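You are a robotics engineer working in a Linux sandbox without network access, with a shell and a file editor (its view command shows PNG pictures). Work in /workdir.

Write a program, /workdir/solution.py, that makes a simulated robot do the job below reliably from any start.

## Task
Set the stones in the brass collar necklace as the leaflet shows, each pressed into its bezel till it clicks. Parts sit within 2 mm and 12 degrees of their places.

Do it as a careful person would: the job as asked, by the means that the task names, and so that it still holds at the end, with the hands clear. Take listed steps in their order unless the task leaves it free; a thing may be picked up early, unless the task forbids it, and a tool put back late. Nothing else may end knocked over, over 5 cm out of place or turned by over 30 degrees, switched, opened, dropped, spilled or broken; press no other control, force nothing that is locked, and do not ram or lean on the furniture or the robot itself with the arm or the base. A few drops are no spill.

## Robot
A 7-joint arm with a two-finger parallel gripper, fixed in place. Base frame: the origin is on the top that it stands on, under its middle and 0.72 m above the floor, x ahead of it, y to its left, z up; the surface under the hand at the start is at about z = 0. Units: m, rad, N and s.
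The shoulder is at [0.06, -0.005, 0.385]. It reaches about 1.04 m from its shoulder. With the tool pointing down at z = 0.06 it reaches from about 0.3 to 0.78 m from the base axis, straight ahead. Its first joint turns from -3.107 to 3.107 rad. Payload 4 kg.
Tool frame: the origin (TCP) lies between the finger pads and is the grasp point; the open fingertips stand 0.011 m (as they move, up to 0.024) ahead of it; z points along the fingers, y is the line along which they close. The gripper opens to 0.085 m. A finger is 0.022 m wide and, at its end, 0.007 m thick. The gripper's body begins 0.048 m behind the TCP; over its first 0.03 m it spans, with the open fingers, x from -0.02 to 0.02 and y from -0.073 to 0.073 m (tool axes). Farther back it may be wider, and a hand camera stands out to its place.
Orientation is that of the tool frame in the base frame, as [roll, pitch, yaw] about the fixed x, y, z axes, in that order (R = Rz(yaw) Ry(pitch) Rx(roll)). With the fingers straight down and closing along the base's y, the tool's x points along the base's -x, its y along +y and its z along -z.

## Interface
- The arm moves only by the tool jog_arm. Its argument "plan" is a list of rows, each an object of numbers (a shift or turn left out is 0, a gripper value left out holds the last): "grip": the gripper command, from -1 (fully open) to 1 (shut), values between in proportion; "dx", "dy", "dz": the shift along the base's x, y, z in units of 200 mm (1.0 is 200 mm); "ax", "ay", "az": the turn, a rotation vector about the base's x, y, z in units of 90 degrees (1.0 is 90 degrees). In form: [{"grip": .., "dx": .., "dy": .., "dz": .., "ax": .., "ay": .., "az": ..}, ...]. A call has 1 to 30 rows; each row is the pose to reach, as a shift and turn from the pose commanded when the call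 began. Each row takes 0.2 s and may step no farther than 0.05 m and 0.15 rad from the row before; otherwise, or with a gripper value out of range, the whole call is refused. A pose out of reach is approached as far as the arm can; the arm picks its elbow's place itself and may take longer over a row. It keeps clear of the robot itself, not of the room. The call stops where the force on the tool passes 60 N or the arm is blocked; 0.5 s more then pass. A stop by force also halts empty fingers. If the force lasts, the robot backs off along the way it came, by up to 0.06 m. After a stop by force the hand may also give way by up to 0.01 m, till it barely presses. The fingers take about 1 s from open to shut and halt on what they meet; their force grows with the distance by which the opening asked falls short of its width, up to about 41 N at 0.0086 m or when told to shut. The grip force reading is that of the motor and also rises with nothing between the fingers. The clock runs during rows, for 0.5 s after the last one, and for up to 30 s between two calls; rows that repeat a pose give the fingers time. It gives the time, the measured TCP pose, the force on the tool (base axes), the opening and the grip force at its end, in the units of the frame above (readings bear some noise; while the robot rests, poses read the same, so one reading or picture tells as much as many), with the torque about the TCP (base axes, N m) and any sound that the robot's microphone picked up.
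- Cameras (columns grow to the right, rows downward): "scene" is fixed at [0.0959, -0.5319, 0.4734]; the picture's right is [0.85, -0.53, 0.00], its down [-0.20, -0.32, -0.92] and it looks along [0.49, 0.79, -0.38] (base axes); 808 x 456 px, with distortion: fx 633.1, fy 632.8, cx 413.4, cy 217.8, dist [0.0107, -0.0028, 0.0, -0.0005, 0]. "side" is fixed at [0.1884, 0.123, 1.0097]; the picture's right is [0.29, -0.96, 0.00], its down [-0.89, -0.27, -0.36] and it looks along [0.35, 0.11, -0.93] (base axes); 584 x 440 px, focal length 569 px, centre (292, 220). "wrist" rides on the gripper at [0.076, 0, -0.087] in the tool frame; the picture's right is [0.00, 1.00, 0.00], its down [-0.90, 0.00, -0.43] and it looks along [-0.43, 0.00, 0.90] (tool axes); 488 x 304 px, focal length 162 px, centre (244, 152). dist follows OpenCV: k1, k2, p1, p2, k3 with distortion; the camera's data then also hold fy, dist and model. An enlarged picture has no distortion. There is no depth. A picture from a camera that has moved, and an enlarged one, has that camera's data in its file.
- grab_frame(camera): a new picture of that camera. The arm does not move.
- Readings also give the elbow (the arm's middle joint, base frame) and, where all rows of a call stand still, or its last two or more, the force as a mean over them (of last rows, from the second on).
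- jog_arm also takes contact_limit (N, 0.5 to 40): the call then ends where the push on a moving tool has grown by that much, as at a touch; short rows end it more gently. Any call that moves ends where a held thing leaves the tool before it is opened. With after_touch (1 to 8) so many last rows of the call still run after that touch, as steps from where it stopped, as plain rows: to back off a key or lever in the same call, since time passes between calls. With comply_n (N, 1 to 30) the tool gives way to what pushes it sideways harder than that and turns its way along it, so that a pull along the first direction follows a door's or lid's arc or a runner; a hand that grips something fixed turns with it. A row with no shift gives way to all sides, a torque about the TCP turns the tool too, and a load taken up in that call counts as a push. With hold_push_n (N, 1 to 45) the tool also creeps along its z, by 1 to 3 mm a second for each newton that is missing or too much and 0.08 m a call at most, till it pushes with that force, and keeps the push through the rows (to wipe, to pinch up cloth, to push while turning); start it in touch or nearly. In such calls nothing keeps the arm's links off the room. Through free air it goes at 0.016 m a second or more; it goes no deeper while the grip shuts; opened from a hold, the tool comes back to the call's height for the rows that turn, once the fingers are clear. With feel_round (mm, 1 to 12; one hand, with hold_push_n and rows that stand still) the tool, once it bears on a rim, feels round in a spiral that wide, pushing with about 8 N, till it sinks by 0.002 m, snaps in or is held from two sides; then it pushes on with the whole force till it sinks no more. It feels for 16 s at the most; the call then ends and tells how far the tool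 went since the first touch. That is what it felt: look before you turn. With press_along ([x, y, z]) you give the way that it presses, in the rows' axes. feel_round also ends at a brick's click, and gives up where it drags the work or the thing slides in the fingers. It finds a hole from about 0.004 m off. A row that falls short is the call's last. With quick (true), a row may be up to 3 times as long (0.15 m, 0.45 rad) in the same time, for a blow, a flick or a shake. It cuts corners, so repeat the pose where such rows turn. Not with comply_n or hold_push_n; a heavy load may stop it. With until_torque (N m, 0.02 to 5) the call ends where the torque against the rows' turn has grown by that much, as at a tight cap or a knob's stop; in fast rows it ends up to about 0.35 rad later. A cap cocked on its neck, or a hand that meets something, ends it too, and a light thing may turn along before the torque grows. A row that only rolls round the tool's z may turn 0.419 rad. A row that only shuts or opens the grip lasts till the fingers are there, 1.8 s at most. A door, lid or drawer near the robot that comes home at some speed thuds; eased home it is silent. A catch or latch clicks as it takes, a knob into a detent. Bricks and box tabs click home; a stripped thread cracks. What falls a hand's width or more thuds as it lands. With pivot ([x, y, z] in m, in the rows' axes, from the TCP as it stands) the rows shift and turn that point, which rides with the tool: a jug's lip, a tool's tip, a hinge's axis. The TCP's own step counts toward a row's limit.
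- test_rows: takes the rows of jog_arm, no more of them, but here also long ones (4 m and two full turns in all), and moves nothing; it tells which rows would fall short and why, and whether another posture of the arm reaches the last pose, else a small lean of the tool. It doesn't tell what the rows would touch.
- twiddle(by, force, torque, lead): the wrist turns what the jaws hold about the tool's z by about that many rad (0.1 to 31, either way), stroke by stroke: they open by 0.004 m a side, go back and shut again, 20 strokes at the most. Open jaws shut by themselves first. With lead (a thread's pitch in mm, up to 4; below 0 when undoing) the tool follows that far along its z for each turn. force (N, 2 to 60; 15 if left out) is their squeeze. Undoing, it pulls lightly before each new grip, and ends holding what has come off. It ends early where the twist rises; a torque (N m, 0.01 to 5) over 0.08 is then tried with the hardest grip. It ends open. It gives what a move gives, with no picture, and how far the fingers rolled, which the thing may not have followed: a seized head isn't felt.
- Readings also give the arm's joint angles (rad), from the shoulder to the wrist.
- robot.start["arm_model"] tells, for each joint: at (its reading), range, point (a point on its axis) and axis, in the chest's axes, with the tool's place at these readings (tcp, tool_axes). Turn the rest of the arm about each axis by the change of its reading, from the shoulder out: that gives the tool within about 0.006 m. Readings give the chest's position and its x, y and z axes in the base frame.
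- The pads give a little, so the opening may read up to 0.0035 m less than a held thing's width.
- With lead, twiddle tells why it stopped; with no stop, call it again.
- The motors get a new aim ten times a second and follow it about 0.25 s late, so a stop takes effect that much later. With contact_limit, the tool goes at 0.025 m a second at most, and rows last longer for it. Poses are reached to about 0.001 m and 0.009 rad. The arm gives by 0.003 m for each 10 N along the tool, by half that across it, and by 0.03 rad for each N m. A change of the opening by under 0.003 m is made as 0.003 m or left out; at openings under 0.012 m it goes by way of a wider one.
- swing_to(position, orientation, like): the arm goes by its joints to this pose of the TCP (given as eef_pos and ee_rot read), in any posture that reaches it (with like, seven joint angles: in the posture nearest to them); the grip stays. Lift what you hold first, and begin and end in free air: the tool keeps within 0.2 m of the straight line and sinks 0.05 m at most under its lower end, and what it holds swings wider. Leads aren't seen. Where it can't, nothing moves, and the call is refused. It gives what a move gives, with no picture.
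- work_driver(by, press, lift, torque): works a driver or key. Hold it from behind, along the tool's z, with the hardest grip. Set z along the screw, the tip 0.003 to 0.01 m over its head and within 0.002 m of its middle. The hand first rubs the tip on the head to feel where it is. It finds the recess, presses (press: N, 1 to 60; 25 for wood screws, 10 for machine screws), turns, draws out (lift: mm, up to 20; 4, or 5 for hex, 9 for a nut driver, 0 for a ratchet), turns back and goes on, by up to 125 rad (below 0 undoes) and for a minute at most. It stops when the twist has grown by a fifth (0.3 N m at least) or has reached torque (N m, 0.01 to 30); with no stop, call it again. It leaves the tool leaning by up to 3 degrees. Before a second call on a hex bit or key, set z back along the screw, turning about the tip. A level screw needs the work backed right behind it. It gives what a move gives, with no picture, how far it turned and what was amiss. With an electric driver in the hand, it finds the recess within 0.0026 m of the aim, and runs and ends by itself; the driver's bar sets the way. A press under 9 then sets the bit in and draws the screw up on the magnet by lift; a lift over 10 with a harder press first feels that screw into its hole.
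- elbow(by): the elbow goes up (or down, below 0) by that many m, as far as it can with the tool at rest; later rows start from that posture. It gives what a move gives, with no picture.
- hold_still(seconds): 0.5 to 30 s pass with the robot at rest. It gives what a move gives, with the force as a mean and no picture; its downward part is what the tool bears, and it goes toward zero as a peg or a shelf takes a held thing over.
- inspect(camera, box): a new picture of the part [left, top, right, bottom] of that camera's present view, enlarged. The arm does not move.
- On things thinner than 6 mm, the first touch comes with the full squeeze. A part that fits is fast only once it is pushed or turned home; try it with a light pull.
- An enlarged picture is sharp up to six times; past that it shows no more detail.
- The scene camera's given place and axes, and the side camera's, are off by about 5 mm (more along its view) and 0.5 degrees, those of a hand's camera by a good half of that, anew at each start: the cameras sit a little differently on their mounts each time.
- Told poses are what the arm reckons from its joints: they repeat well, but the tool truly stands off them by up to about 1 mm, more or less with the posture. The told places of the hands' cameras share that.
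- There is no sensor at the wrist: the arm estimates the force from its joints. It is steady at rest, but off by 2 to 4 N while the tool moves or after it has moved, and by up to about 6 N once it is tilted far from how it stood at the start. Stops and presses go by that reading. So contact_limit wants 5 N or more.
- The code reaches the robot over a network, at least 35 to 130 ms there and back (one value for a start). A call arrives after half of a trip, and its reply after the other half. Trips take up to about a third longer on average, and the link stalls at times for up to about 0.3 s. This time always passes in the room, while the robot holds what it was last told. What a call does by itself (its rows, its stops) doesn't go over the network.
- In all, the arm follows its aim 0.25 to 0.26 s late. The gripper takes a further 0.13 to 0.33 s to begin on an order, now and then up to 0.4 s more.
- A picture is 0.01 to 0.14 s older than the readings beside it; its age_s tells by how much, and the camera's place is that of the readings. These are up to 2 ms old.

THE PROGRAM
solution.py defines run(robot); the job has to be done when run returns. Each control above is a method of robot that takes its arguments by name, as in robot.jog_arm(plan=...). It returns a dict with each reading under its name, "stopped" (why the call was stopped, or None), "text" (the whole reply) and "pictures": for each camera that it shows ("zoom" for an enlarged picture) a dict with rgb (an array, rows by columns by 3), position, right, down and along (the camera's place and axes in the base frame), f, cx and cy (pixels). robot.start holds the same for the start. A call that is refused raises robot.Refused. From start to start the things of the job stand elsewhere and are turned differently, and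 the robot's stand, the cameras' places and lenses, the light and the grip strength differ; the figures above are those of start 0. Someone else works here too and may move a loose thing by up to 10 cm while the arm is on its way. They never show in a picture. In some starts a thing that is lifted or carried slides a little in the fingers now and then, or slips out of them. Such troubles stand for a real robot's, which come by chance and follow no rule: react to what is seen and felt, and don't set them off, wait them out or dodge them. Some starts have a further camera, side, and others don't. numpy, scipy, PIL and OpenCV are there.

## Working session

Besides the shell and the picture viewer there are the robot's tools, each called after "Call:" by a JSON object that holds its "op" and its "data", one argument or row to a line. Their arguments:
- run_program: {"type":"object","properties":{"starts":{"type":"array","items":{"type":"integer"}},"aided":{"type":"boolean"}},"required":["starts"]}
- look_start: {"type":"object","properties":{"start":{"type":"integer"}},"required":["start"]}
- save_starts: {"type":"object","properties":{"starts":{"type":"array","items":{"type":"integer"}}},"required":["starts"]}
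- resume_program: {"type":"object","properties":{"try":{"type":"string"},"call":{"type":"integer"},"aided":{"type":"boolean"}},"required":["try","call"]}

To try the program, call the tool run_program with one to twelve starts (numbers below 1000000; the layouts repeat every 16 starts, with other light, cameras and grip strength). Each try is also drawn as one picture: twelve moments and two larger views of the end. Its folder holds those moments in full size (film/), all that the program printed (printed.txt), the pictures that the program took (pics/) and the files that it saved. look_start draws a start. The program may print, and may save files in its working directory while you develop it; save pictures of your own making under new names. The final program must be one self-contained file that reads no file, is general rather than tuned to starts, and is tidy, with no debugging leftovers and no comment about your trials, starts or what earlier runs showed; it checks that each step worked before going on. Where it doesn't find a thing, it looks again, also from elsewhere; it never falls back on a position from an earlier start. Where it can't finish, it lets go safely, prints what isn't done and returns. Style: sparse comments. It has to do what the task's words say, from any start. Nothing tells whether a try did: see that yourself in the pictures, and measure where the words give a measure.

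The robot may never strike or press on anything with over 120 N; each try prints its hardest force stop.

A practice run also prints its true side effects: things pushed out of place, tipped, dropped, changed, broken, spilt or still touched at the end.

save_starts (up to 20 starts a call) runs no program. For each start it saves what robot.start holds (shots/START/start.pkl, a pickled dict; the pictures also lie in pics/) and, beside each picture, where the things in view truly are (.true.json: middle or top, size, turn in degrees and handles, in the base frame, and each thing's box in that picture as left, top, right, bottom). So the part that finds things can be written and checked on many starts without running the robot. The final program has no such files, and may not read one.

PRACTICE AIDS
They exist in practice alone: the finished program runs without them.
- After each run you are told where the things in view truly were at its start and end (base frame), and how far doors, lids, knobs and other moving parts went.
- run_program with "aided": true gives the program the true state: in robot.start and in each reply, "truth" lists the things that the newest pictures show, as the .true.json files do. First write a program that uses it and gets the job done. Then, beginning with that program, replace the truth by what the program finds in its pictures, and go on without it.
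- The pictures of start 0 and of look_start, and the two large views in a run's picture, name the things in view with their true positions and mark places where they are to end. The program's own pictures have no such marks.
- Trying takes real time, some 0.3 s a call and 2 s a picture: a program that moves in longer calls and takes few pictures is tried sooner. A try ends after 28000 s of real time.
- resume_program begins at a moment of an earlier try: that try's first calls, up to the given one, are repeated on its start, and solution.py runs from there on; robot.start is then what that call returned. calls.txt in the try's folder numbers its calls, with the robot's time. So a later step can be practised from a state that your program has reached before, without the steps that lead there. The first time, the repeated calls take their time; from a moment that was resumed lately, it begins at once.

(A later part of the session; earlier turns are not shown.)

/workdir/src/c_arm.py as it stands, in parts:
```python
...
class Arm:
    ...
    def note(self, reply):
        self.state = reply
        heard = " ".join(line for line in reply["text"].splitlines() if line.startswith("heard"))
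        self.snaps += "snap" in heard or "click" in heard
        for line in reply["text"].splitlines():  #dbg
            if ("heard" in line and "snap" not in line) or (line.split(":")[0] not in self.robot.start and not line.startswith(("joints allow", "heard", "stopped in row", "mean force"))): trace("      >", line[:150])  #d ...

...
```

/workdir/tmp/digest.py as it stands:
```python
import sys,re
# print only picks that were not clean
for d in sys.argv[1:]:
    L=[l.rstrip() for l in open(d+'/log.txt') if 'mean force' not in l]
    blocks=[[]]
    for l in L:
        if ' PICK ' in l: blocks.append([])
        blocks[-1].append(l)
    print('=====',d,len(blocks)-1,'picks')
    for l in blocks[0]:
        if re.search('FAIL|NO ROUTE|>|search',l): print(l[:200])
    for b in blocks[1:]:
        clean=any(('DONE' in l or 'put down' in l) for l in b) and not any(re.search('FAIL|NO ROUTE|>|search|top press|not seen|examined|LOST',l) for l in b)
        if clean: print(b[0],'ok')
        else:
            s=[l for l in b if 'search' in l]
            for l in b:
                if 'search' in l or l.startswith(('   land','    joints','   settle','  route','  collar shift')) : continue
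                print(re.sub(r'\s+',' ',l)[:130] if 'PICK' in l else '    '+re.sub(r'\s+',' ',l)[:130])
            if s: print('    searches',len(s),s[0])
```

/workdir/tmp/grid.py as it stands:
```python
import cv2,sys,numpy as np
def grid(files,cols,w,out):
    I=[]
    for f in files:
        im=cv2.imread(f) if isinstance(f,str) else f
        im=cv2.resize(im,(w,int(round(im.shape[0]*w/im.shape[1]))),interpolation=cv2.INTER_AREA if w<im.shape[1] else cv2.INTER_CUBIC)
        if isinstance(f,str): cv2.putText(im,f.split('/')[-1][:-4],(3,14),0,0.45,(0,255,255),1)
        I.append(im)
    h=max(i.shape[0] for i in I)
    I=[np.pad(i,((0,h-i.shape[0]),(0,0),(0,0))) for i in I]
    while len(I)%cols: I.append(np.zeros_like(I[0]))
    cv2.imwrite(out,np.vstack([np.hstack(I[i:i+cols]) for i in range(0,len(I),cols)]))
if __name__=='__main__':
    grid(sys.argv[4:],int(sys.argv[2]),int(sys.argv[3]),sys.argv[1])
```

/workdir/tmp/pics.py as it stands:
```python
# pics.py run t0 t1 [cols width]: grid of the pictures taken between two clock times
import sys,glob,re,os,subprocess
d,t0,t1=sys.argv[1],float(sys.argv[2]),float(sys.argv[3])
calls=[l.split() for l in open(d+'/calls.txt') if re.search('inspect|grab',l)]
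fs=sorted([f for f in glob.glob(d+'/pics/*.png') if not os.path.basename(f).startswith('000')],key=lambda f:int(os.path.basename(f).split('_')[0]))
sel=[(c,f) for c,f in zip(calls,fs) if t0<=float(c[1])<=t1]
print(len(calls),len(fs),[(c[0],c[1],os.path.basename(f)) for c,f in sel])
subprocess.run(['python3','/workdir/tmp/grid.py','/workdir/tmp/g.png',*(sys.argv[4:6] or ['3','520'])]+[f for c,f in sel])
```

Call:
{"op": "run_program", "data": {
  "starts": [8,2,12,13,14,15]
}}

```text
start 8: the program ran to its end; ended at 718 s after 635 calls; force stops 0; side effects: none; picture: runs/023_start8/film.png
truly, at the start (base frame, m): red round stone middle [0.142, 0.529, 0.034], turned -90.0 degrees; white round stone middle [0.202, 0.239, 0.034], turned -90.0 degrees; red round stone middle [0.142, 0.184, 0.034], turned -90.0 degrees; white round stone middle [0.262, 0.584, 0.034], turned -90.0 degrees; red round stone middle [0.202, 0.584, 0.034], turned -90.0 degrees; white round stone middle [0.142, 0.639, 0.034], turned -90.0 degrees; red round stone middle [0.262, 0.184, 0.034], turned -90.0 degrees; teal oval stone middle [0.142, 0.129, 0.034], turned -90.0 degrees; blue square stone middle [0.202, 0.184, 0.034], turned -90.0 degrees; teal oval stone middle [0.142, 0.584, 0.034], turned -90.0 degrees; blue square stone middle [0.262, 0.639, 0.034], turned -90.0 degrees; teal oval stone middle [0.202, 0.639, 0.034], turned -90.0 degrees; orange drop stone middle [0.142, 0.239, 0.034], turned -90.0 degrees; green drop stone middle [0.202, 0.529, 0.034], turned -90.0 degrees; orange drop stone middle [0.202, 0.129, 0.034], turned -90.0 degrees; brass collar middle [0.245, 0.384, 0.027], turned -90.0 degrees
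truly, at the end (base frame, m): red round stone middle [0.25, 0.451, 0.031], turned -61.0 degrees; white round stone middle [0.215, 0.385, 0.031], turned -152.0 degrees; red round stone middle [0.248, 0.318, 0.031], turned -135.0 degrees; white round stone middle [0.231, 0.433, 0.031], turned -76.0 degrees; red round stone middle [0.219, 0.41, 0.031], turned -76.0 degrees; white round stone middle [0.23, 0.337, 0.031], turned -106.0 degrees; red round stone middle [0.219, 0.36, 0.031], turned -105.0 degrees; teal oval stone middle [0.206, 0.319, 0.031], turned 90.0 degrees; blue square stone middle [0.19, 0.351, 0.031], turned -90.0 degrees; teal oval stone middle [0.207, 0.451, 0.031], turned -90.0 degrees; blue square stone middle [0.191, 0.42, 0.031], turned -90.0 degrees; teal oval stone middle [0.185, 0.386, 0.031], turned -92.0 degrees; orange drop stone middle [0.157, 0.421, 0.031], turned -91.0 degrees; green drop stone middle [0.152, 0.386, 0.031], turned -90.0 degrees; orange drop stone middle [0.156, 0.351, 0.031], turned -90.0 degrees; brass collar middle [0.245, 0.385, 0.027], turned -91.0 degrees
15 of 15 stones clicked home.

start 2: the program ran to its end; ended at 1102 s after 960 calls; force stops 1, the hardest at 67 N; side effects: none; picture: runs/023_start2/film.png
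truly, at the start (base frame, m): red round stone middle [0.581, 0.38, 0.034], turned -135.0 degrees; white round stone middle [0.418, 0.132, 0.034], turned -135.0 degrees; red round stone middle [0.337, 0.136, 0.034], turned -135.0 degrees; white round stone middle [0.704, 0.334, 0.034], turned -135.0 degrees; red round stone middle [0.662, 0.376, 0.034], turned -135.0 degrees; white round stone middle [0.658, 0.457, 0.034], turned -135.0 degrees; red round stone middle [0.421, 0.051, 0.034], turned -135.0 degrees; teal oval stone middle [0.298, 0.097, 0.034], turned -135.0 degrees; blue square stone middle [0.379, 0.093, 0.034], turned -135.0 degrees; teal oval stone middle [0.62, 0.418, 0.034], turned -135.0 degrees; blue square stone middle [0.743, 0.372, 0.034], turned -135.0 degrees; teal oval stone middle [0.701, 0.415, 0.034], turned -135.0 degrees; orange drop stone middle [0.376, 0.175, 0.034], turned -135.0 degrees; green drop stone middle [0.623, 0.337, 0.034], turned -135.0 degrees; orange drop stone middle [0.34, 0.054, 0.034], turned -135.0 degrees; brass collar middle [0.551, 0.204, 0.027], turned -135.0 degrees
truly, at the end (base frame, m): red round stone middle [0.508, 0.155, 0.031], turned 148.0 degrees; white round stone middle [0.531, 0.226, 0.031], turned -88.0 degrees; red round stone middle [0.516, 0.205, 0.031], turned -60.0 degrees; white round stone middle [0.576, 0.249, 0.031], turned -106.0 degrees; red round stone middle [0.602, 0.249, 0.031], turned -135.0 degrees; white round stone middle [0.508, 0.181, 0.031], turned -136.0 degrees; red round stone middle [0.552, 0.241, 0.031], turned -91.0 degrees; teal oval stone middle [0.298, 0.097, 0.034], turned -135.0 degrees; blue square stone middle [0.379, 0.093, 0.034], turned -135.0 degrees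; teal oval stone middle [0.572, 0.278, 0.031], turned -135.0 degrees; blue square stone middle [0.51, 0.247, 0.031], turned -135.0 degrees; teal oval stone middle [0.533, 0.166, 0.03], turned -106.0 degrees; orange drop stone middle [0.376, 0.175, 0.034], turned -135.0 degrees; green drop stone middle [0.623, 0.337, 0.034], turned -135.0 degrees; orange drop stone middle [0.34, 0.054, 0.034], turned -135.0 degrees; brass collar middle [0.552, 0.204, 0.027], turned -135.0 degrees
Stopped: a step of the leaflet could not be finished
Not done: the blue square stone at -34 mm is not set.
Not done: the teal oval stone at +0 mm is not set.
Not done: the blue square stone at +34 mm is not set.
Not done: the teal oval stone at +66 mm is not set.
Not done: the orange drop stone at -35 mm is not set.
Not done: the green drop stone at +0 mm is not set.
Not done: the orange drop stone at +35 mm is not set.
8 of 15 stones clicked home.

start 12: the program ran to its end; ended at 728 s after 604 calls; force stops 0; side effects: none; picture: runs/023_start12/film.png
truly, at the start (base frame, m): red round stone middle [0.51, 0.309, 0.034], turned -135.0 degrees; white round stone middle [0.347, 0.061, 0.034], turned -135.0 degrees; red round stone middle [0.266, 0.065, 0.034], turned -135.0 degrees; white round stone middle [0.634, 0.263, 0.034], turned -135.0 degrees; red round stone middle [0.591, 0.305, 0.034], turned -135.0 degrees; white round stone middle [0.588, 0.387, 0.034], turned -135.0 degrees; red round stone middle [0.351, -0.02, 0.034], turned -135.0 degrees; teal oval stone middle [0.227, 0.026, 0.034], turned -135.0 degrees; blue square stone middle [0.308, 0.023, 0.034], turned -135.0 degrees; teal oval stone middle [0.549, 0.348, 0.034], turned -135.0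 degrees; blue square stone middle [0.673, 0.302, 0.034], turned -135.0 degrees; teal oval stone middle [0.63, 0.344, 0.034], turned -135.0 degrees; orange drop stone middle [0.305, 0.104, 0.034], turned -135.0 degrees; green drop stone middle [0.552, 0.266, 0.034], turned -135.0 degrees; orange drop stone middle [0.269, -0.016, 0.034], turned -135.0 degrees; collar necklace leaflet middle [0.663, -0.064, 0.133], turned -136.0 degrees
truly, at the end (base frame, m): red round stone middle [0.531, 0.179, 0.031], turned -105.0 degrees; white round stone middle [0.46, 0.156, 0.031], turned -45.0 degrees; red round stone middle [0.437, 0.085, 0.031], turned -45.0 degrees; white round stone middle [0.505, 0.179, 0.031], turned -120.0 degrees; red round stone middle [0.48, 0.171, 0.031], turned -135.0 degrees; white round stone middle [0.437, 0.11, 0.031], turned -150.0 degrees; red round stone middle [0.445, 0.135, 0.031], turned -135.0 degrees; teal oval stone middle [0.407, 0.115, 0.031], turned -135.0 degrees; blue square stone middle [0.418, 0.149, 0.031], turned -44.0 degrees; teal oval stone middle [0.5, 0.208, 0.031], turned -135.0 degrees; blue square stone middle [0.467, 0.197, 0.031], turned -135.0 degrees; teal oval stone middle [0.439, 0.177, 0.031], turned -136.0 degrees; orange drop stone middle [0.443, 0.222, 0.031], turned -135.0 degrees; green drop stone middle [0.415, 0.2, 0.031], turned -135.0 degrees; orange drop stone middle [0.393, 0.172, 0.031], turned -134.0 degrees; brass collar middle [0.481, 0.134, 0.027], turned -135.0 degrees
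15 of 15 stones clicked home.

start 13: the program ran to its end; ended at 766 s after 704 calls; force stops 0; side effects: none; picture: runs/023_start13/film.png
truly, at the start (base frame, m): red round stone middle [0.581, 0.309, 0.034], turned -135.0 degrees; white round stone middle [0.418, 0.062, 0.034], turned -135.0 degrees; red round stone middle [0.337, 0.065, 0.034], turned -135.0 degrees; white round stone middle [0.704, 0.263, 0.034], turned -135.0 degrees; red round stone middle [0.662, 0.305, 0.034], turned -135.0 degrees; white round stone middle [0.658, 0.387, 0.034], turned -135.0 degrees; red round stone middle [0.421, -0.02, 0.034], turned -135.0 degrees; teal oval stone middle [0.298, 0.026, 0.034], turned -135.0 degrees; blue square stone middle [0.379, 0.023, 0.034], turned -135.0 degrees; teal oval stone middle [0.619, 0.348, 0.034], turned -135.0 degrees; blue square stone middle [0.743, 0.302, 0.034], turned -135.0 degrees; teal oval stone middle [0.701, 0.344, 0.034], turned -135.0 degrees; orange drop stone middle [0.375, 0.104, 0.034], turned -135.0 degrees; green drop stone middle [0.623, 0.267, 0.034], turned -135.0 degrees; orange drop stone middle [0.34, -0.016, 0.034], turned -135.0 degrees; brass collar middle [0.551, 0.134, 0.027], turned -135.0 degrees
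truly, at the end (base frame, m): red round stone middle [0.602, 0.177, 0.031], turned -105.0 degrees; white round stone middle [0.531, 0.155, 0.031], turned -75.0 degrees; red round stone middle [0.508, 0.084, 0.031], turned 180.0 degrees; white round stone middle [0.576, 0.178, 0.031], turned -120.0 degrees; red round stone middle [0.552, 0.17, 0.031], turned -136.0 degrees; white round stone middle [0.508, 0.11, 0.031], turned -135.0 degrees; red round stone middle [0.516, 0.134, 0.031], turned -105.0 degrees; teal oval stone middle [0.478, 0.115, 0.031], turned -136.0 degrees; blue square stone middle [0.489, 0.148, 0.031], turned -135.0 degrees; teal oval stone middle [0.572, 0.207, 0.031], turned -136.0 degrees; blue square stone middle [0.538, 0.197, 0.031], turned 135.0 degrees; teal oval stone middle [0.51, 0.176, 0.031], turned -136.0 degrees; orange drop stone middle [0.515, 0.221, 0.031], turned -136.0 degrees; green drop stone middle [0.487, 0.2, 0.031], turned -135.0 degrees; orange drop stone middle [0.465, 0.172, 0.031], turned -135.0 degrees; brass collar middle [0.552, 0.133, 0.027], turned -135.0 degrees
15 of 15 stones clicked home.

start 14: the program ran to its end; ended at 741 s after 643 calls; force stops 0; side effects: none; picture: runs/023_start14/film.png
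truly, at the start (base frame, m): red round stone middle [0.545, 0.344, 0.034], turned -135.0 degrees; white round stone middle [0.383, 0.097, 0.034], turned -135.0 degrees; red round stone middle [0.301, 0.1, 0.034], turned -135.0 degrees; white round stone middle [0.669, 0.298, 0.034], turned -135.0 degrees; red round stone middle [0.626, 0.341, 0.034], turned -135.0 degrees; white round stone middle [0.623, 0.422, 0.034], turned -135.0 degrees; red round stone middle [0.386, 0.016, 0.034], turned -135.0 degrees; teal oval stone middle [0.262, 0.062, 0.034], turned -135.0 degrees; blue square stone middle [0.344, 0.058, 0.034], turned -135.0 degrees; teal oval stone middle [0.584, 0.383, 0.034], turned -135.0 degrees; blue square stone middle [0.708, 0.337, 0.034], turned -135.0 degrees; teal oval stone middle [0.665, 0.38, 0.034], turned -135.0 degrees; orange drop stone middle [0.34, 0.139, 0.034], turned -135.0 degrees; green drop stone middle [0.588, 0.302, 0.034], turned -135.0 degrees; orange drop stone middle [0.305, 0.019, 0.034], turned -135.0 degrees; collar necklace leaflet middle [0.711, -0.027, 0.133], turned -135.0 degrees
truly, at the end (base frame, m): red round stone middle [0.566, 0.214, 0.031], turned -105.0 degrees; white round stone middle [0.496, 0.191, 0.031], turned -75.0 degrees; red round stone middle [0.473, 0.12, 0.031], turned 164.0 degrees; white round stone middle [0.541, 0.214, 0.031], turned -120.0 degrees; red round stone middle [0.516, 0.206, 0.031], turned -120.0 degrees; white round stone middle [0.473, 0.145, 0.031], turned -135.0 degrees; red round stone middle [0.48, 0.17, 0.031], turned -60.0 degrees; teal oval stone middle [0.443, 0.15, 0.031], turned -135.0 degrees; blue square stone middle [0.454, 0.183, 0.031], turned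 -135.0 degrees; teal oval stone middle [0.536, 0.243, 0.031], turned -135.0 degrees; blue square stone middle [0.502, 0.232, 0.031], turned -135.0 degrees; teal oval stone middle [0.474, 0.212, 0.031], turned -135.0 degrees; orange drop stone middle [0.479, 0.257, 0.031], turned -136.0 degrees; green drop stone middle [0.451, 0.235, 0.031], turned -135.0 degrees; orange drop stone middle [0.429, 0.207, 0.031], turned -135.0 degrees; brass collar middle [0.517, 0.169, 0.027], turned -135.0 degrees
15 of 15 stones clicked home.

start 15: the program ran to its end; ended at 837 s after 743 calls; force stops 0; side effects: none; picture: runs/023_start15/film.png
truly, at the start (base frame, m): red round stone middle [0.545, 0.344, 0.034], turned -135.0 degrees; white round stone middle [0.383, 0.097, 0.034], turned -135.0 degrees; red round stone middle [0.301, 0.1, 0.034], turned -135.0 degrees; white round stone middle [0.669, 0.298, 0.034], turned -135.0 degrees; red round stone middle [0.627, 0.341, 0.034], turned -135.0 degrees; white round stone middle [0.623, 0.422, 0.034], turned -135.0 degrees; red round stone middle [0.386, 0.015, 0.034], turned -135.0 degrees; teal oval stone middle [0.262, 0.061, 0.034], turned -135.0 degrees; blue square stone middle [0.344, 0.058, 0.034], turned -135.0 degrees; teal oval stone middle [0.584, 0.383, 0.034], turned -135.0 degrees; blue square stone middle [0.708, 0.337, 0.034], turned -135.0 degrees; teal oval stone middle [0.665, 0.38, 0.034], turned -135.0 degrees; orange drop stone middle [0.34, 0.139, 0.034], turned -135.0 degrees; green drop stone middle [0.588, 0.302, 0.034], turned -135.0 degrees; orange drop stone middle [0.305, 0.019, 0.034], turned -135.0 degrees; brass collar middle [0.516, 0.169, 0.027], turned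 -135.0 degrees
truly, at the end (base frame, m): red round stone middle [0.566, 0.213, 0.031], turned -103.0 degrees; white round stone middle [0.495, 0.19, 0.031], turned -87.0 degrees; red round stone middle [0.473, 0.119, 0.031], turned 163.0 degrees; white round stone middle [0.54, 0.213, 0.031], turned -119.0 degrees; red round stone middle [0.516, 0.205, 0.031], turned -117.0 degrees; white round stone middle [0.473, 0.145, 0.031], turned -134.0 degrees; red round stone middle [0.48, 0.169, 0.031], turned -58.0 degrees; teal oval stone middle [0.443, 0.149, 0.031], turned -135.0 degrees; blue square stone middle [0.453, 0.182, 0.031], turned -135.0 degrees; teal oval stone middle [0.535, 0.243, 0.031], turned -136.0 degrees; blue square stone middle [0.502, 0.232, 0.031], turned -134.0 degrees; teal oval stone middle [0.474, 0.211, 0.031], turned -135.0 degrees; orange drop stone middle [0.478, 0.256, 0.031], turned -134.0 degrees; green drop stone middle [0.45, 0.234, 0.031], turned -135.0 degrees; orange drop stone middle [0.429, 0.206, 0.031], turned -135.0 degrees; brass collar middle [0.517, 0.169, 0.027], turned -135.0 degrees
15 of 15 stones clicked home.
```

```bash
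cd /workdir; python3 tmp/digest.py runs/023_start2 | cut -c1-200 | head -170
```

```text
===== runs/023_start2 21 picks
58 PICK red [-66.2 4.2] attempt 0
     top [-145. -102.7 3.8] 135.1 edges 1.0 True
     gone from the slant view 0.0
66 PICK red [-66.2   4.2] attempt 1 ok
102 PICK white [-48.1 -13.9] attempt 0 ok
122 PICK white [-48.1 -13.9] attempt 1 ok
158 PICK red [-25.3 -25.5] attempt 0 ok
195 PICK white [  0.  -29.5] attempt 0 ok
236 PICK red [ 25.3 -25.5] attempt 0 ok
274 PICK white [ 48.1 -13.9] attempt 0 ok
294 PICK white [ 48.1 -13.9] attempt 1 ok
324 PICK red [66.2 4.2] attempt 0
     gone from the top view
    searches 1   search red [-0.15 -0.1 ]
330 PICK red [66.2 4.2] attempt 1
     top [-96.27 -93.48 0. ] 135.1 edges 1.0 False
     leans [(7, 0.46), (7, 0.47), (71, 0.97), (97, 0.9), (112, 0.98), (173, 0.68), (173, 0.68)]
     leans [(7, 0.47), (7, 0.47), (71, 0.97), (97, 0.88), (111, 0.98), (173, 0.68), (173, 0.68)]
     examined 4 cost 0.4649 tilt 7.2099 level 0.0 edges 1.0 at [-96.3 -93.47 0. ]
     slant [0.11 0.1 0. ] z 0.0034 miss 0.1516 yaw 0.0 edges 1.0 con 0.9053
     grasp twist -84 pitch 0.0 0.0 opening 0.024 direct True foot [ 0. 0. 28.2]
     closed 13.7 of 13.97 foot [ 0.86 0. 27.8 ] F 29.7
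     held [-0.68 -0.09 0. ] 0.0 edges 1.0
     aim [ 0.05 0.01 -0.8 ] miss 0.0447 held [ 0.11 -0.03 -0. ] 0.0 edges 0.9643
     > stops so far: 1, the hardest at 67 N
     > stops so far: 1, the hardest at 67 N
     > stops so far: 1, the hardest at 67 N
     > stops so far: 1, the hardest at 67 N
     > stops so far: 1, the hardest at 67 N
     > stops so far: 1, the hardest at 67 N
     > stops so far: 1, the hardest at 67 N
     > stops so far: 1, the hardest at 67 N
     > stops so far: 1, the hardest at 67 N
     > stops so far: 1, the hardest at 67 N
     LOST 0.0 [65.99 5.92 38.4 ] None
     > stops so far: 1, the hardest at 67 N
     TRAVEL FAILED None [0.47 0.09 0.14] [0.47 0.1 0.17] 0.1 [-0.047, 0.663, -0.302, 1.983, 0.258, 0.476, 0.618]
     > stops so far: 1, the hardest at 67 N
     > stops so far: 1, the hardest at 67 N
    searches 2   search red [0.07 0.01]
394 PICK red [66.2 4.2] attempt 2
     > stops so far: 1, the hardest at 67 N
     > stops so far: 1, the hardest at 67 N
     top [65.28 5.08 2.4 ] 135.1 edges 1.0 False
     > stops so far: 1, the hardest at 67 N
     > stops so far: 1, the hardest at 67 N
     > stops so far: 1, the hardest at 67 N
     > stops so far: 1, the hardest at 67 N
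     > stops so far: 1, the hardest at 67 N
     > stops so far: 1, the hardest at 67 N
     leans [(4, 1.6), (34, 1.6), (63, 1.53), (90, 1.51), (114, 1.59), (130, 1.6), (179, 1.46)]
     leans [(18, 1.61), (32, 1.59), (62, 1.52), (90, 1.51), (110, 1.61), (114, 1.59), (179, 1.48)]
     examined 4 cost 1.4648 tilt 178.5676 level 2.4 edges 1.0 at [65.17 5. 2.4 ]
     > stops so far: 1, the hardest at 67 N
     > stops so far: 1, the hardest at 67 N
     slant [ 0.5 0.08 -3.32] z -0.918 miss 0.5305 yaw 0.0 edges 0.9821 con 0.4176
417 PICK red [66.2 4.2] attempt 3
     > stops so far: 1, the hardest at 67 N
     > stops so far: 1, the hardest at 67 N
     top [65.36 5.37 2.4 ] -53.5 edges 1.0 False
     > stops so far: 1, the hardest at 67 N
     > stops so far: 1, the hardest at 67 N
     > stops so far: 1, the hardest at 67 N
     > stops so far: 1, the hardest at 67 N
     > stops so far: 1, the hardest at 67 N
     > stops so far: 1, the hardest at 67 N
     leans [(14, 1.35), (13, 1.35), (66, 1.63), (90, 1.44), (104, 1.43), (178, 1.34), (178, 1.34)]
     leans [(14, 1.35), (13, 1.35), (62, 1.54), (103, 1.43), (103, 1.43), (177, 1.35), (177, 1.35)]
     examined 4 cost 1.3356 tilt 177.7459 level 2.4 edges 1.0 at [65.31 5.53 2.4 ]
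     > stops so far: 1, the hardest at 67 N
     > stops so far: 1, the hardest at 67 N
     slant [-0.36 0.16 -2.63] z -0.2286 miss 0.3882 yaw 0.0 edges 0.9821 con 0.4588
     grasp twist 76 pitch 0.95 -0.6076 opening 0.0243 direct False foot [ 2.3 0. 31.11]
     > stops so far: 1, the hardest at 67 N
     > stops so far: 1, the hardest at 67 N
     > stops so far: 1, the hardest at 67 N
     > stops so far: 1, the hardest at 67 N
     closed 0.0 of 14.2567 foot [ 2.37 -0. 34.99] F 20.5
     > stops so far: 1, the hardest at 67 N
     LOST 0.0 [98.65 13.45 51.8 ] stopped in row 2: the held thing left the tool; the commanded pose is now the measured one
     > stops so far: 1, the hardest at 67 N
     > stops so far: 1, the hardest at 67 N
    searches 1   search red [0.07 0.  ]
450 PICK red [66.2 4.2] attempt 4
     > stops so far: 1, the hardest at 67 N
     > stops so far: 1, the hardest at 67 N
     top [65.25 4.74 2.4 ] 135.1 edges 0.9821 False
     > stops so far: 1, the hardest at 67 N
     > stops so far: 1, the hardest at 67 N
     > stops so far: 1, the hardest at 67 N
     > stops so far: 1, the hardest at 67 N
     > stops so far: 1, the hardest at 67 N
     > stops so far: 1, the hardest at 67 N
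     leans [(15, 1.63), (14, 1.63), (70, 1.93), (90, 1.63), (110, 1.93), (179, 1.69), (180, 1.68)]
     leans [(18, 1.94), (18, 1.94), (60, 1.9), (90, 1.86), (109, 1.95), (178, 1.88), (178, 1.88)]
     examined 4 cost 1.6279 tilt 14.6148 level 2.4 edges 0.9643 at [65.08 4.9 2.4 ]
     no grasp
     > stops so far: 1, the hardest at 67 N
     > stops so far: 1, the hardest at 67 N
     > stops so far: 1, the hardest at 67 N
     > stops so far: 1, the hardest at 67 N
     > stops so far: 1, the hardest at 67 N
     > stops so far: 1, the hardest at 67 N
     > stops so far: 1, the hardest at 67 N
     > stops so far: 1, the hardest at 67 N
     > stops so far: 1, the hardest at 67 N
     > stops so far: 1, the hardest at 67 N
     > stops so far: 1, the hardest at 67 N
     > stops so far: 1, the hardest at 67 N
     > stops so far: 1, the hardest at 67 N
     > stops so far: 1, the hardest at 67 N
     > stops so far: 1, the hardest at 67 N
     > stops so far: 1, the hardest at 67 N
     > stops so far: 1, the hardest at 67 N
     > stops so far: 1, the hardest at 67 N
     > stops so far: 1, the hardest at 67 N
     > stops so far: 1, the hardest at 67 N
     > stops so far: 1, the hardest at 67 N
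     > stops so far: 1, the hardest at 67 N
     > stops so far: 1, the hardest at 67 N
     > stops so far: 1, the hardest at 67 N
     > stops so far: 1, the hardest at 67 N
     > stops so far: 1, the hardest at 67 N
     > stops so far: 1, the hardest at 67 N
     > stops so far: 1, the hardest at 67 N
     > stops so far: 1, the hardest at 67 N
     > stops so far: 1, the hardest at 67 N
     > stops so far: 1, the hardest at 67 N
     > stops so far: 1, the hardest at 67 N
     > stops so far: 1, the hardest at 67 N
     > stops so far: 1, the hardest at 67 N
     > stops so far: 1, the hardest at 67 N
     > stops so far: 1, the hardest at 67 N
     > stops so far: 1, the hardest at 67 N
     > stops so far: 1, the hardest at 67 N
     > stops so far: 1, the hardest at 67 N
     > stops so far: 1, the hardest at 67 N
     > stops so far: 1, the hardest at 67 N
     > stops so far: 1, the hardest at 67 N
     > stops so far: 1, the hardest at 67 N
     > stops so far: 1, the hardest at 67 N
     > stops so far: 1, the hardest at 67 N
     > stops so far: 1, the hardest at 67 N
     > stops so far: 1, the hardest at 67 N
     > stops so far: 1, the hardest at 67 N
     > stops so far: 1, the hardest at 67 N
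     > stops so far: 1, the hardest at 67 N
     > stops so far: 1, the hardest at 67 N
     > stops so far: 1, the hardest at 67 N
     > stops so far: 1, the hardest at 67 N
     > stops so far: 1, the hardest at 67 N
     > stops so far: 1, the hardest at 67 N
     > stops so far: 1, the hardest at 67 N
     > stops so far: 1, the hardest at 67 N
     > stops so far: 1, the hardest at 67 N
     > stops so far: 1, the hardest at 67 N
     > stops so far: 1, the hardest at 67 N
     > stops so far: 1, the hardest at 67 N
     > stops so far: 1, the hardest at 67 N
     > stops so far: 1, the hardest at 67 N
     > stops so far: 1, the hardest at 67 N
     > stops so far: 1, the hardest at 67 N
     > stops so far: 1, the hardest at 67 N
     > stops so far: 1, the hardest at 67 N
     > stops so far: 1, the hardest at 67 N
     > stops so far: 1, the hardest at 67 N
     > stops so far: 1, the hardest at 67 N
    searches 34   search red [0.06 0.  ]
614 PICK red [66.2 4.2] attempt 5Traceback (most recent call last):
  File "/workdir/tmp/digest.py", line 19, in <module>
    print(re.sub(r'\s+',' ',l)[:130] if 'PICK' in l else '    '+re.sub(r'\s+',' ',l)[:130])
    ~~~~~^^^^^^^^^^^^^^^^^^^^^^^^^^^^^^^^^^^^^^^^^^^^^^^^^^^^^^^^^^^^^^^^^^^^^^^^^^^^^^^^^^
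BrokenPipeError: [Errno 32] Broken pipe
```

```bash
cd /workdir; sed -i "s/if 'mean force' not in l\]/if 'mean force' not in l and 'stops so far' not in l]/" tmp/digest.py; sed -i 's/"stopped in row", "mean force"/"stopped in row", "mean force", "stops so far"/' src/c_arm.py; grep -v "stops so far" runs/023_start2/log.txt | awk '/^330 PICK/,/^394 PICK/' | cut -c1-200 | tail -32;  python3 tmp/digest.py runs/023_start2 | cut -c1-200 | awk '/^614 PICK/,0' | head -70
```

```text
330 PICK red [66.2  4.2] attempt 1
    joints [ 0.56  0.87 -0.01  1.67 -0.03  0.51  0.23] twist 0.2014 pitch 0.1 r 0.5008 elbow off -0.0078
  top [-96.27 -93.48   0.  ] 135.1 edges 1.0 False
    joints [0.96 1.07 0.05 1.4  0.78 0.86 0.99] twist 1.5631 pitch -0.6 r 0.5656 elbow off 0.0029
  route 6 0.0873
    joints [ 0.57  1.39  0.08  0.44 -0.16  1.7  -0.2 ] twist -0.2166 pitch -0.4 r 0.7198 elbow off 0.0003
    joints [ 0.27  1.07  0.02  1.4  -0.84  0.88 -0.94] twist -1.5631 pitch -0.6 r 0.5656 elbow off -0.0027
   leans [(7, 0.46), (7, 0.47), (71, 0.97), (97, 0.9), (112, 0.98), (173, 0.68), (173, 0.68)]
   leans [(7, 0.47), (7, 0.47), (71, 0.97), (97, 0.88), (111, 0.98), (173, 0.68), (173, 0.68)]
  examined 4 cost 0.4649 tilt 7.2099 level 0.0 edges 1.0 at [-96.3  -93.47   0.  ]
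    joints [ 0.77  1.07  0.35  1.27 -0.41  0.87 -1.2 ] twist -1.4721 pitch 0.0 r 0.5977 elbow off 0.0564
  slant [0.11 0.1  0.  ] z 0.0034 miss 0.1516 yaw 0.0 edges 1.0 con 0.9053
  grasp twist -84 pitch 0.0 0.0 opening 0.024 direct True foot [ 0.   0.  28.2]
  closed 13.7 of 13.97 foot [ 0.86  0.   27.8 ] F 29.7
  held [-0.68 -0.09  0.  ] 0.0 edges 1.0
    joints [ 0.1   0.81 -0.17  1.96  0.32  0.4   0.53] twist 0.8275 pitch 0.0 r 0.4185 elbow off -0.041
  collar shift [ 0.09 -0.17  0.  ]
  aim [ 0.05  0.01 -0.8 ] miss 0.0447 held [ 0.11 -0.03 -0.  ] 0.0 edges 0.9643
  LOST 0.0 [65.99  5.92 38.4 ] None
  search red [0.07 0.01]
    joints [-0.05  0.66 -0.3   1.98  0.26  0.48  0.62] twist 0.8705 pitch 0.1 r 0.4045 elbow off -0.0618
  TRAVEL FAILED None [0.47 0.09 0.14] [0.47 0.1  0.17] 0.1 [-0.047, 0.663, -0.302, 1.983, 0.258, 0.476, 0.618]
  search red (0.075, 0.065)
    joints [-0.2   0.66 -0.36  1.86  0.24  0.62  0.76] twist 0.9866 pitch 0.1 r 0.4339 elbow off -0.0674
394 PICK red [66.2  4.2] attempt 2
614 PICK red [66.2 4.2] attempt 5
     top [65.39 4.77 2.4 ] 135.1 edges 1.0 False
     leans [(16, 1.54), (16, 1.54), (54, 1.76), (90, 1.45), (115, 1.79), (178, 1.53), (178, 1.53)]
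     leans [(17, 1.54), (17, 1.54), (55, 1.76), (90, 1.45), (115, 1.77), (178, 1.51), (178, 1.51)]
     examined 4 cost 1.4482 tilt 90.0 level 2.4 edges 0.9821 at [64.95 4.97 2.4 ]
     slant [ 0.03 0.09 -2.05] z 0.3493 miss 0.0884 yaw 0.0 edges 0.875 con 0.4896
     grasp twist -9 pitch -0.15 0.97 opening 0.019 direct False foot [-10.87 0. 25.45]
     closed 13.7 of 13.97 foot [-10.91 -0. 25.8 ] F 29.7
     put down [ 0.45 -0.64 0.01] [1.3, -0.8, 2.4] stopped in row 6: the force on the tool changed by as much as was asked; the command
653 PICK red [66.2 4.2] attempt 6
     top [ 1.87 36.86 0. ] -150.1 edges 1.0 False
     > out of reach, approached as far as the arm can: row 17 (row 17: joint 7 at its end (1 is at the shoulder); short by 0.001 m and
     > out of reach, approached as far as the arm can: row 1 (row 1: joint 7 at its end (1 is at the shoulder); short by 0.001 m and 0
     TRAVEL FAILED None [0.51 0.25 0.08] [0.58 0.15 0.09] -0.6 [0.983, 1.532, 1.517, 1.395, 1.641, -1.819, -3.058]
     leans [(5, 0.56), (5, 0.56), (73, 1.05), (110, 0.97), (110, 0.97), (176, 0.84), (176, 0.84)]
     leans [(5, 0.58), (6, 0.57), (73, 1.07), (109, 0.99), (110, 0.99), (174, 0.84), (174, 0.84)]
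     examined 3 cost 0.5633 tilt 5.4179 level 0.0 edges 1.0 at [ 1.88 36.9 0. ]
     slant [-0.01 -0.06 -0.85] z -0.8514 miss 0.048 yaw 0.0 edges 1.0 con 0.9562
     grasp twist -44 pitch 0.0 0.0 opening 0.024 direct True foot [ 0. 0. 28.2]
     closed 14.0 of 13.97 foot [ 0.57 0. 28.53] F 29.3
     held [-0.55 -0.05 0. ] 0.0 edges 1.0
     aim [-0.05 0.05 -0.48] miss 0.0739 held [ 0.27 -0.2 0. ] 0.0 edges 0.9464
     press 30.7 [-1.1, -0.2, 7.4] 6 [ 0.31 -0.29 -3.07]
     press 30.6 [-2.1, -0.4, 11.5] 6 [-0.05 -0.22 -4.97]
     press 30.5 [-1.6, -0.9, 15.0] 6 [-0.27 -0.28 -6.87]
     press 29.4 [-2.1, -1.1, 15.0] 7 [-0.41 -0.01 -7.77]
     DONE
     check red True 0.9294
     check white True 1.0567
     check red True 0.9573
     check white True 0.7024
     check red True 0.9908
     check white True 0.6494
     check red True 0.9981
707 PICK teal [-65.7 -38.1] attempt 0 ok
748 PICK blue [-34.5 -53.9] attempt 0 ok
771 PICK blue [-34.5 -53.9] attempt 1
     top [-0.21 34.87 0. ] 165.0 edges 1.0 True
     slant [-0.04 0.07 -0.4 ] z -0.4014 miss 0.0808 yaw 0.3667 edges 1.0 con 0.6698
     grasp twist 11 pitch 0.0 0.0 opening 0.026 direct True foot [ 0. 0. 28.2]
     closed 16.0 of 16.0 foot [ 0.14 -0. 27.8 ] F 29.9
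     held [ 0.01 -0.04 -0. ] 0.0 edges 1.0
     > out of reach, approached as far as the arm can: row 9 (row 9: joint 7 at its end (1 is at the shoulder); short by 0.015 m and 0
     TRAVEL FAILED None [0.52 0.27 0.08] [0.48 0.32 0.08] 0.0 [1.19, 1.511, 1.539, 1.571, 1.632, -1.543, -3.061]
     > out of reach, approached as far as the arm can: row 2 (row 2: joint 7 at its end (1 is at the shoulder); short by 0.015 m and 0
     TRAVEL FAILED None [0.52 0.27 0.08] [0.48 0.32 0.08] 0.0 [1.192, 1.51, 1.539, 1.574, 1.632, -1.541, -3.06]
     > out of reach, approached as far as the arm can: row 1 (row 1: joint 7 at its end (1 is at the shoulder); short by 0.015 m and 0
     TRAVEL FAILED None [0.52 0.27 0.08] [0.48 0.32 0.08] 0.0 [1.192, 1.51, 1.539, 1.574, 1.632, -1.541, -3.06]
     > out of reach, approached as far as the arm can: row 1 (row 1: joint 7 at its end (1 is at the shoulder); short by 0.015 m and 0
     TRAVEL FAILED None [0.52 0.27 0.08] [0.48 0.32 0.08] 0.0 [1.192, 1.51, 1.539, 1.574, 1.632, -1.541, -3.06]
     > out of reach, approached as far as the arm can: row 1 (row 1: joint 7 at its end (1 is at the shoulder); short by 0.015 m and 0
     TRAVEL FAILED None [0.52 0.27 0.08] [0.48 0.32 0.08] 0.0 [1.192, 1.51, 1.539, 1.574, 1.632, -1.541, -3.06]
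     > out of reach, approached as far as the arm can: row 2 (row 2: joint 7 at its end (1 is at the shoulder); short by 0.022 m and 0
     TRAVEL FAILED None [0.53 0.25 0.08] [0.57 0.18 0.06] 0.0 [1.157, 1.557, 1.602, 1.587, 1.574, -1.6, -3.051]
     > out of reach, approached as far as the arm can: row 1 (row 1: joint 7 at its end (1 is at the shoulder); short by 0.02 m and 0.
     TRAVEL FAILED None [0.53 0.25 0.08] [0.48 0.32 0.08] 0.0 [1.157, 1.557, 1.602, 1.587, 1.576, -1.6, -3.051]
     > out of reach, approached as far as the arm can: row 2 (row 2: joint 7 at its end (1 is at the shoulder); short by 0.02 m and 0.
     TRAVEL FAILED None [0.53 0.25 0.08] [0.48 0.32 0.08] 0.0 [1.161, 1.571, 1.625, 1.571, 1.573, -1.627, -3.06]
     > out of reach, approached as far as the arm can: row 1 (row 1: joint 7 at its end (1 is at the shoulder); short by 0.02 m and 0.
     TRAVEL FAILED None [0.53 0.25 0.08] [0.48 0.32 0.08] 0.0 [1.161, 1.571, 1.625, 1.571, 1.573, -1.627, -3.06]
     > out of reach, approached as far as the arm can: row 1 (row 1: joint 7 at its end (1 is at the shoulder); short by 0.02 m and 0.
     TRAVEL FAILED None [0.53 0.25 0.08] [0.48 0.32 0.08] 0.0 [1.161, 1.571, 1.625, 1.571, 1.573, -1.627, -3.06]
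     > out of reach, approached as far as the arm can: row 1 (row 1: joint 7 at its end (1 is at the shoulder); short by 0.018 m and 0
     TRAVEL FAILED None [0.53 0.26 0.08] [0.48 0.32 0.08] 0.0 [1.162, 1.567, 1.62, 1.576, 1.569, -1.625, -3.056]
     > out of reach, approached as far as the arm can: row 1 (row 1: joint 7 at its end (1 is at the shoulder); short by 0.013 m and 0
     TRAVEL FAILED None [0.53 0.25 0.08] [0.57 0.18 0.06] 0.0 [1.147, 1.543, 1.588, 1.571, 1.599, -1.588, -3.063]
     > out of reach, approached as far as the arm can: row 1 (row 1: joint 7 at its end (1 is at the shoulder); short by 0.022 m and 0
     TRAVEL FAILED None [0.53 0.25 0.08] [0.48 0.32 0.08] 0.0 [1.147, 1.545, 1.588, 1.571, 1.599, -1.588, -3.063]
     > out of reach, approached as far as the arm can: row 1 (row 1: joint 7 at its end (1 is at the shoulder); short by 0.021 m and 0
     TRAVEL FAILED None [0.53 0.25 0.08] [0.48 0.32 0.08] 0.0 [1.147, 1.545, 1.588, 1.571, 1.599, -1.588, -3.063]Traceback (most recent call last):
  File "/workdir/tmp/digest.py", line 19, in <module>
    print(re.sub(r'\s+',' ',l)[:130] if 'PICK' in l else '    '+re.sub(r'\s+',' ',l)[:130])
    ~~~~~^^^^^^^^^^^^^^^^^^^^^^^^^^^^^^^^^^^^^^^^^^^^^^^^^^^^^^^^^^^^^^^^^^^^^^^^^^^^^^^^^^
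BrokenPipeError: [Errno 32] Broken pipe
```

```bash
cd /workdir; awk '$2>355 && $2<392' runs/023_start2/calls.txt | cut -c1-150; python3 tmp/pics.py runs/023_start2 350 412 4 400
```

```text
310 355.1 s hold_still
311 355.2 s inspect
312 356.1 s jog_arm
313 357.4 s jog_arm
314 358.5 s hold_still
315 360.1 s jog_arm
316 361.2 s jog_arm
317 362.2 s hold_still
318 362.3 s inspect
319 366.4 s jog_arm
320 367.4 s hold_still
321 367.5 s inspect
322 368.7 s jog_arm
323 369.7 s hold_still
324 369.8 s inspect
325 370.7 s jog_arm
326 371.1 s jog_arm
327 372.2 s hold_still
328 373.2 s jog_arm
329 374.2 s hold_still
330 375.2 s jog_arm
331 376.3 s hold_still
332 377.2 s jog_arm
333 378.3 s hold_still
334 379.2 s jog_arm
335 380.3 s hold_still
336 381.2 s jog_arm
337 382.3 s hold_still
338 383.3 s jog_arm
339 384.4 s hold_still
340 385.3 s jog_arm
341 386.4 s hold_still
342 387.4 s jog_arm
343 388.4 s hold_still
344 389.4 s jog_arm
345 390.4 s hold_still
142 142 [('308', '351.1', '348_zoom.png'), ('311', '355.2', '351_zoom.png'), ('318', '362.3', '358_zoom.png'), ('321', '367.5', '362_zoom.png'), ('324', '369.8', '365_zoom.png'), ('349', '394.4', '391_zoom.png'), ('352', '396.9', '394_zoom.png'), ('355', '401.6', '397_zoom.png'), ('358', '406.9', '401_zoom.png')]
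```

View /workdir/tmp/g.png

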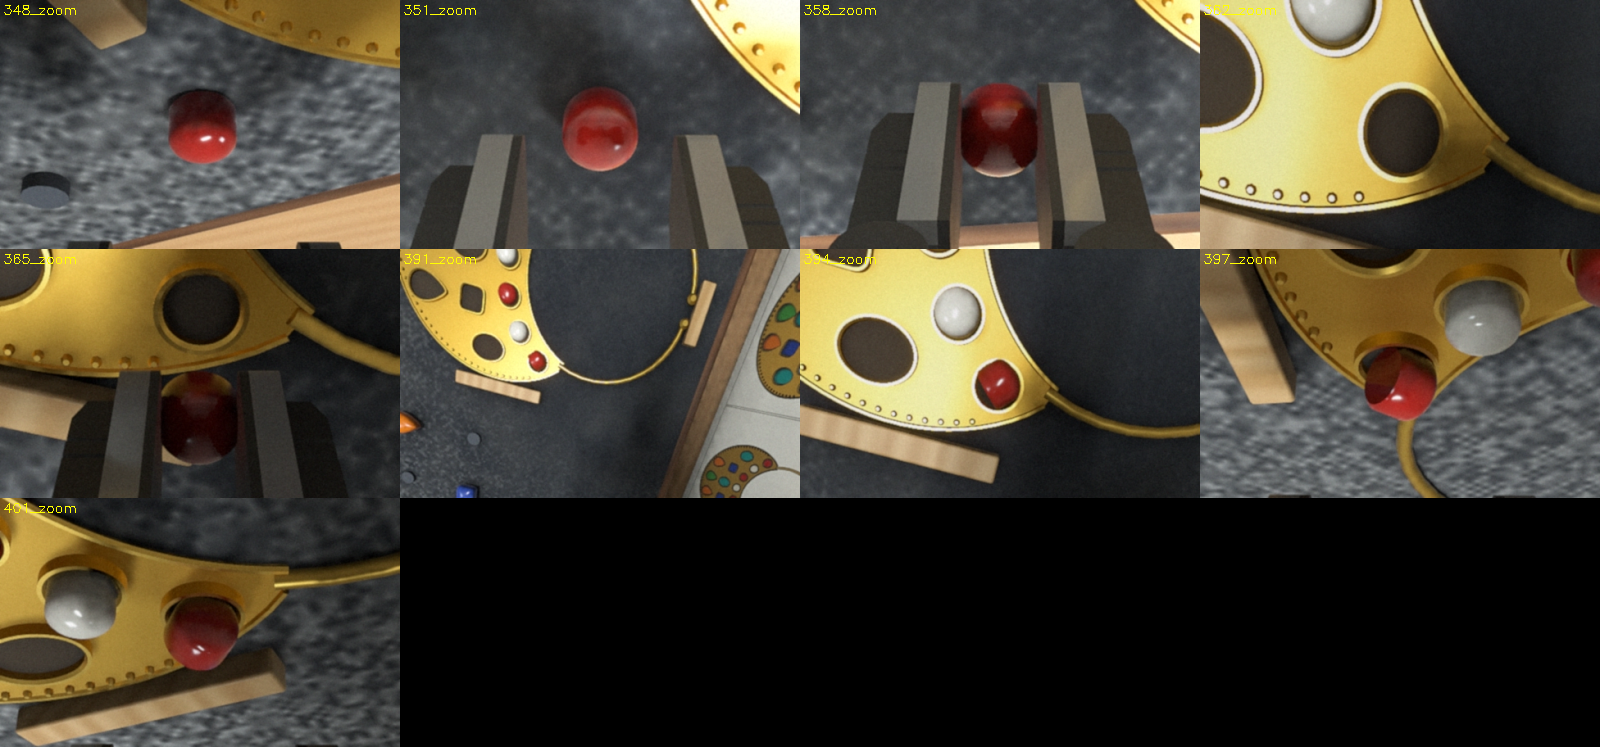

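```bash
cd /workdir; python3 - <<'EOF'
import glob,re,numpy as np
import matplotlib
EOF
python3 - <<'EOF'
import glob,re,numpy as np
for d in sorted(glob.glob('/workdir/runs/023_*')):
    off=[float(l.split()[-1]) for l in open(d+'/log.txt') if l.startswith('    joints')]
    print(d[-12:],len(off),' '.join('%d'%round(o*100) for o in off[:150]))
EOF
grep -E "joints|PICK" runs/023_start2/log.txt | awk '/^614 PICK/,/^707 PICK/' | cut -c1-150
```

```text
/023_start12 73 -14 -13 -11 -9 -11 0 0 5 5 12 9 12 11 11 8 8 7 6 5 5 4 -1 0 0 -1 0 11 7 8 11 9 -3 5 5 5 -2 -4 -8 -8 -9 -4 -6 -9 -6 -7 -8 -6 2 3 1 1 -6 21 12 11 14 15 11 16 -2 0 -2 -2 -2 -2 14 6 9 10 10 9 13 13
/023_start13 78 -1 0 1 2 1 11 11 15 17 20 7 20 15 16 16 11 9 16 12 9 14 11 14 11 2 10 9 9 4 8 -1 0 7 7 2 3 3 7 4 8 9 10 16 16 17 17 16 17 17 17 16 6 6 16 15 15 16 9 11 15 15 6 12 13 13 12 15 5 8 13 12 11 13 -4 -1 -4 -6 -6
/023_start14 79 -13 -13 -12 -10 -11 0 0 4 6 12 5 12 9 10 7 6 5 6 6 5 4 0 2 1 -1 1 0 -1 -1 -1 -4 -1 -4 -13 -11 -10 -4 -6 -8 -9 -11 -5 -3 -7 -10 -9 -11 2 1 3 -11 -4 -14 -8 -13 -18 -15 -15 -15 -17 -14 -18 -17 1 -1 -3 6 9 8 8 8 10 -3 3 5 5 4 7 7
/023_start15 74 2 2 3 3 3 13 12 16 19 21 7 23 15 17 18 12 11 18 14 12 16 12 14 13 13 14 10 10 6 8 -3 -1 -5 0 1 2 4 5 1 1 1 2 2 6 2 3 2 8 6 16 -2 -1 -1 -3 -8 -7 -3 -3 -3 -4 -2 -1 -2 -2 -1 -2 16 10 13 14 15 14 16 16
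s/023_start2 326 -10 -10 -9 -8 -8 2 2 6 8 13 5 10 8 8 6 4 9 5 4 10 8 9 7 3 5 5 1 4 3 -1 1 0 0 0 -1 0 0 -1 0 0 -1 0 0 0 6 -4 -6 -7 -5 0 0 -1 16 11 1 0 6 -25 -4 -4 3 2 2 16 15 16 8 11 16 16 5 7 10 10 8 15 16 4 0 -1 0 -4 -10 -9 -11 -11 -8 -6 -9 -11 -10 -14 -11 -19 -5 -6 -7 -8 -12 -7 -12 -8 -6 9 19 10 35 24 29 29 9 11 20 10 13 28 27 24 21 21 21 21 21 30 20 20 20 20 20 30 19 19 19 19 19 29 18 18 18 18 18 29 18 18 18 18 18 28 17 17
s/023_start8 77 -3 -2 -2 -1 -4 8 5 13 13 19 12 2 0 0 -3 -3 -3 -4 -4 -4 -4 -8 -10 -10 6 5 -10 -12 -11 -9 -15 -16 -23 -18 -15 -14 -5 -8 -14 -14 -16 -8 -11 -16 -10 -12 -16 6 -8 -9 -3 -4 -1 -13 -13 -13 -20 -19 -22 -23 -23 -27 -27 -8 -8 -13 -13 -13 -13 -16 -4 0 3 3 2 7 -1
614 PICK red [66.2  4.2] attempt 5
    joints [-0.01  0.78 -0.38  2.08  0.79  0.32 -0.4 ] twist 0.3447 pitch 0.1 r 0.3785 elbow off -0.0847
    joints [ 0.43  1.03 -0.51  1.76  1.25  1.11  0.39] twist 1.3802 pitch -0.6 r 0.4694 elbow off -0.1199
    joints [ 0.15  1.31 -0.44  0.84  0.33  1.65 -0.26] twist -0.069 pitch -0.6 r 0.6704 elbow off -0.0674
    joints [-0.44  1.   -0.51  1.9  -0.51  0.38 -1.05] twist -1.5675 pitch -0.6 r 0.431 elbow off -0.1247
    joints [ 0.1   1.   -0.37  1.55  0.39  0.83 -0.47] twist -0.164 pitch -0.15 r 0.5283 elbow off -0.082
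    joints [-0.35  1.21 -0.22  1.75  1.78 -0.79 -0.29] twist 1.5095 pitch 0.97 r 0.4523 elbow off -0.0645
653 PICK red [66.2  4.2] attempt 6
    joints [ 0.46  0.9   0.46  1.7   2.4  -0.69 -1.39] twist 1.1385 pitch 0.1 r 0.4974 elbow off 0.088
    joints [ 1.24  1.23  0.96  1.63  2.64 -0.64 -1.23] twist 1.5292 pitch -0.6 r 0.5159 elbow off 0.1949
    joints [ 0.79  1.48  1.09  0.66  2.48 -1.73 -2.23] twist 0.5841 pitch -0.6 r 0.6985 elbow off 0.0974
    joints [ 0.98  1.53  1.52  1.4   1.64 -1.82 -3.06] twist -1.5292 pitch -0.6 r 0.5159 elbow off 0.3534
    joints [ 0.97  1.55  1.57  1.52  1.59 -1.57 -3.03] twist -0.7607 pitch 0.0 r 0.5447 elbow off 0.2422
    joints [ 1.01  1.54  1.59  1.98  1.61 -1.58 -1.13] twist 0.828 pitch 0.0 r 0.4186 elbow off 0.2926
    joints [ 1.14  1.43  1.66  1.91  1.64 -1.62 -1.33] twist 0.6823 pitch 0.1 r 0.4376 elbow off 0.2863
707 PICK teal [-65.7 -38.1] attempt 0Traceback (most recent call last):
  File "<stdin>", line 2, in <module>
ModuleNotFoundError: No module named 'matplotlib'
```

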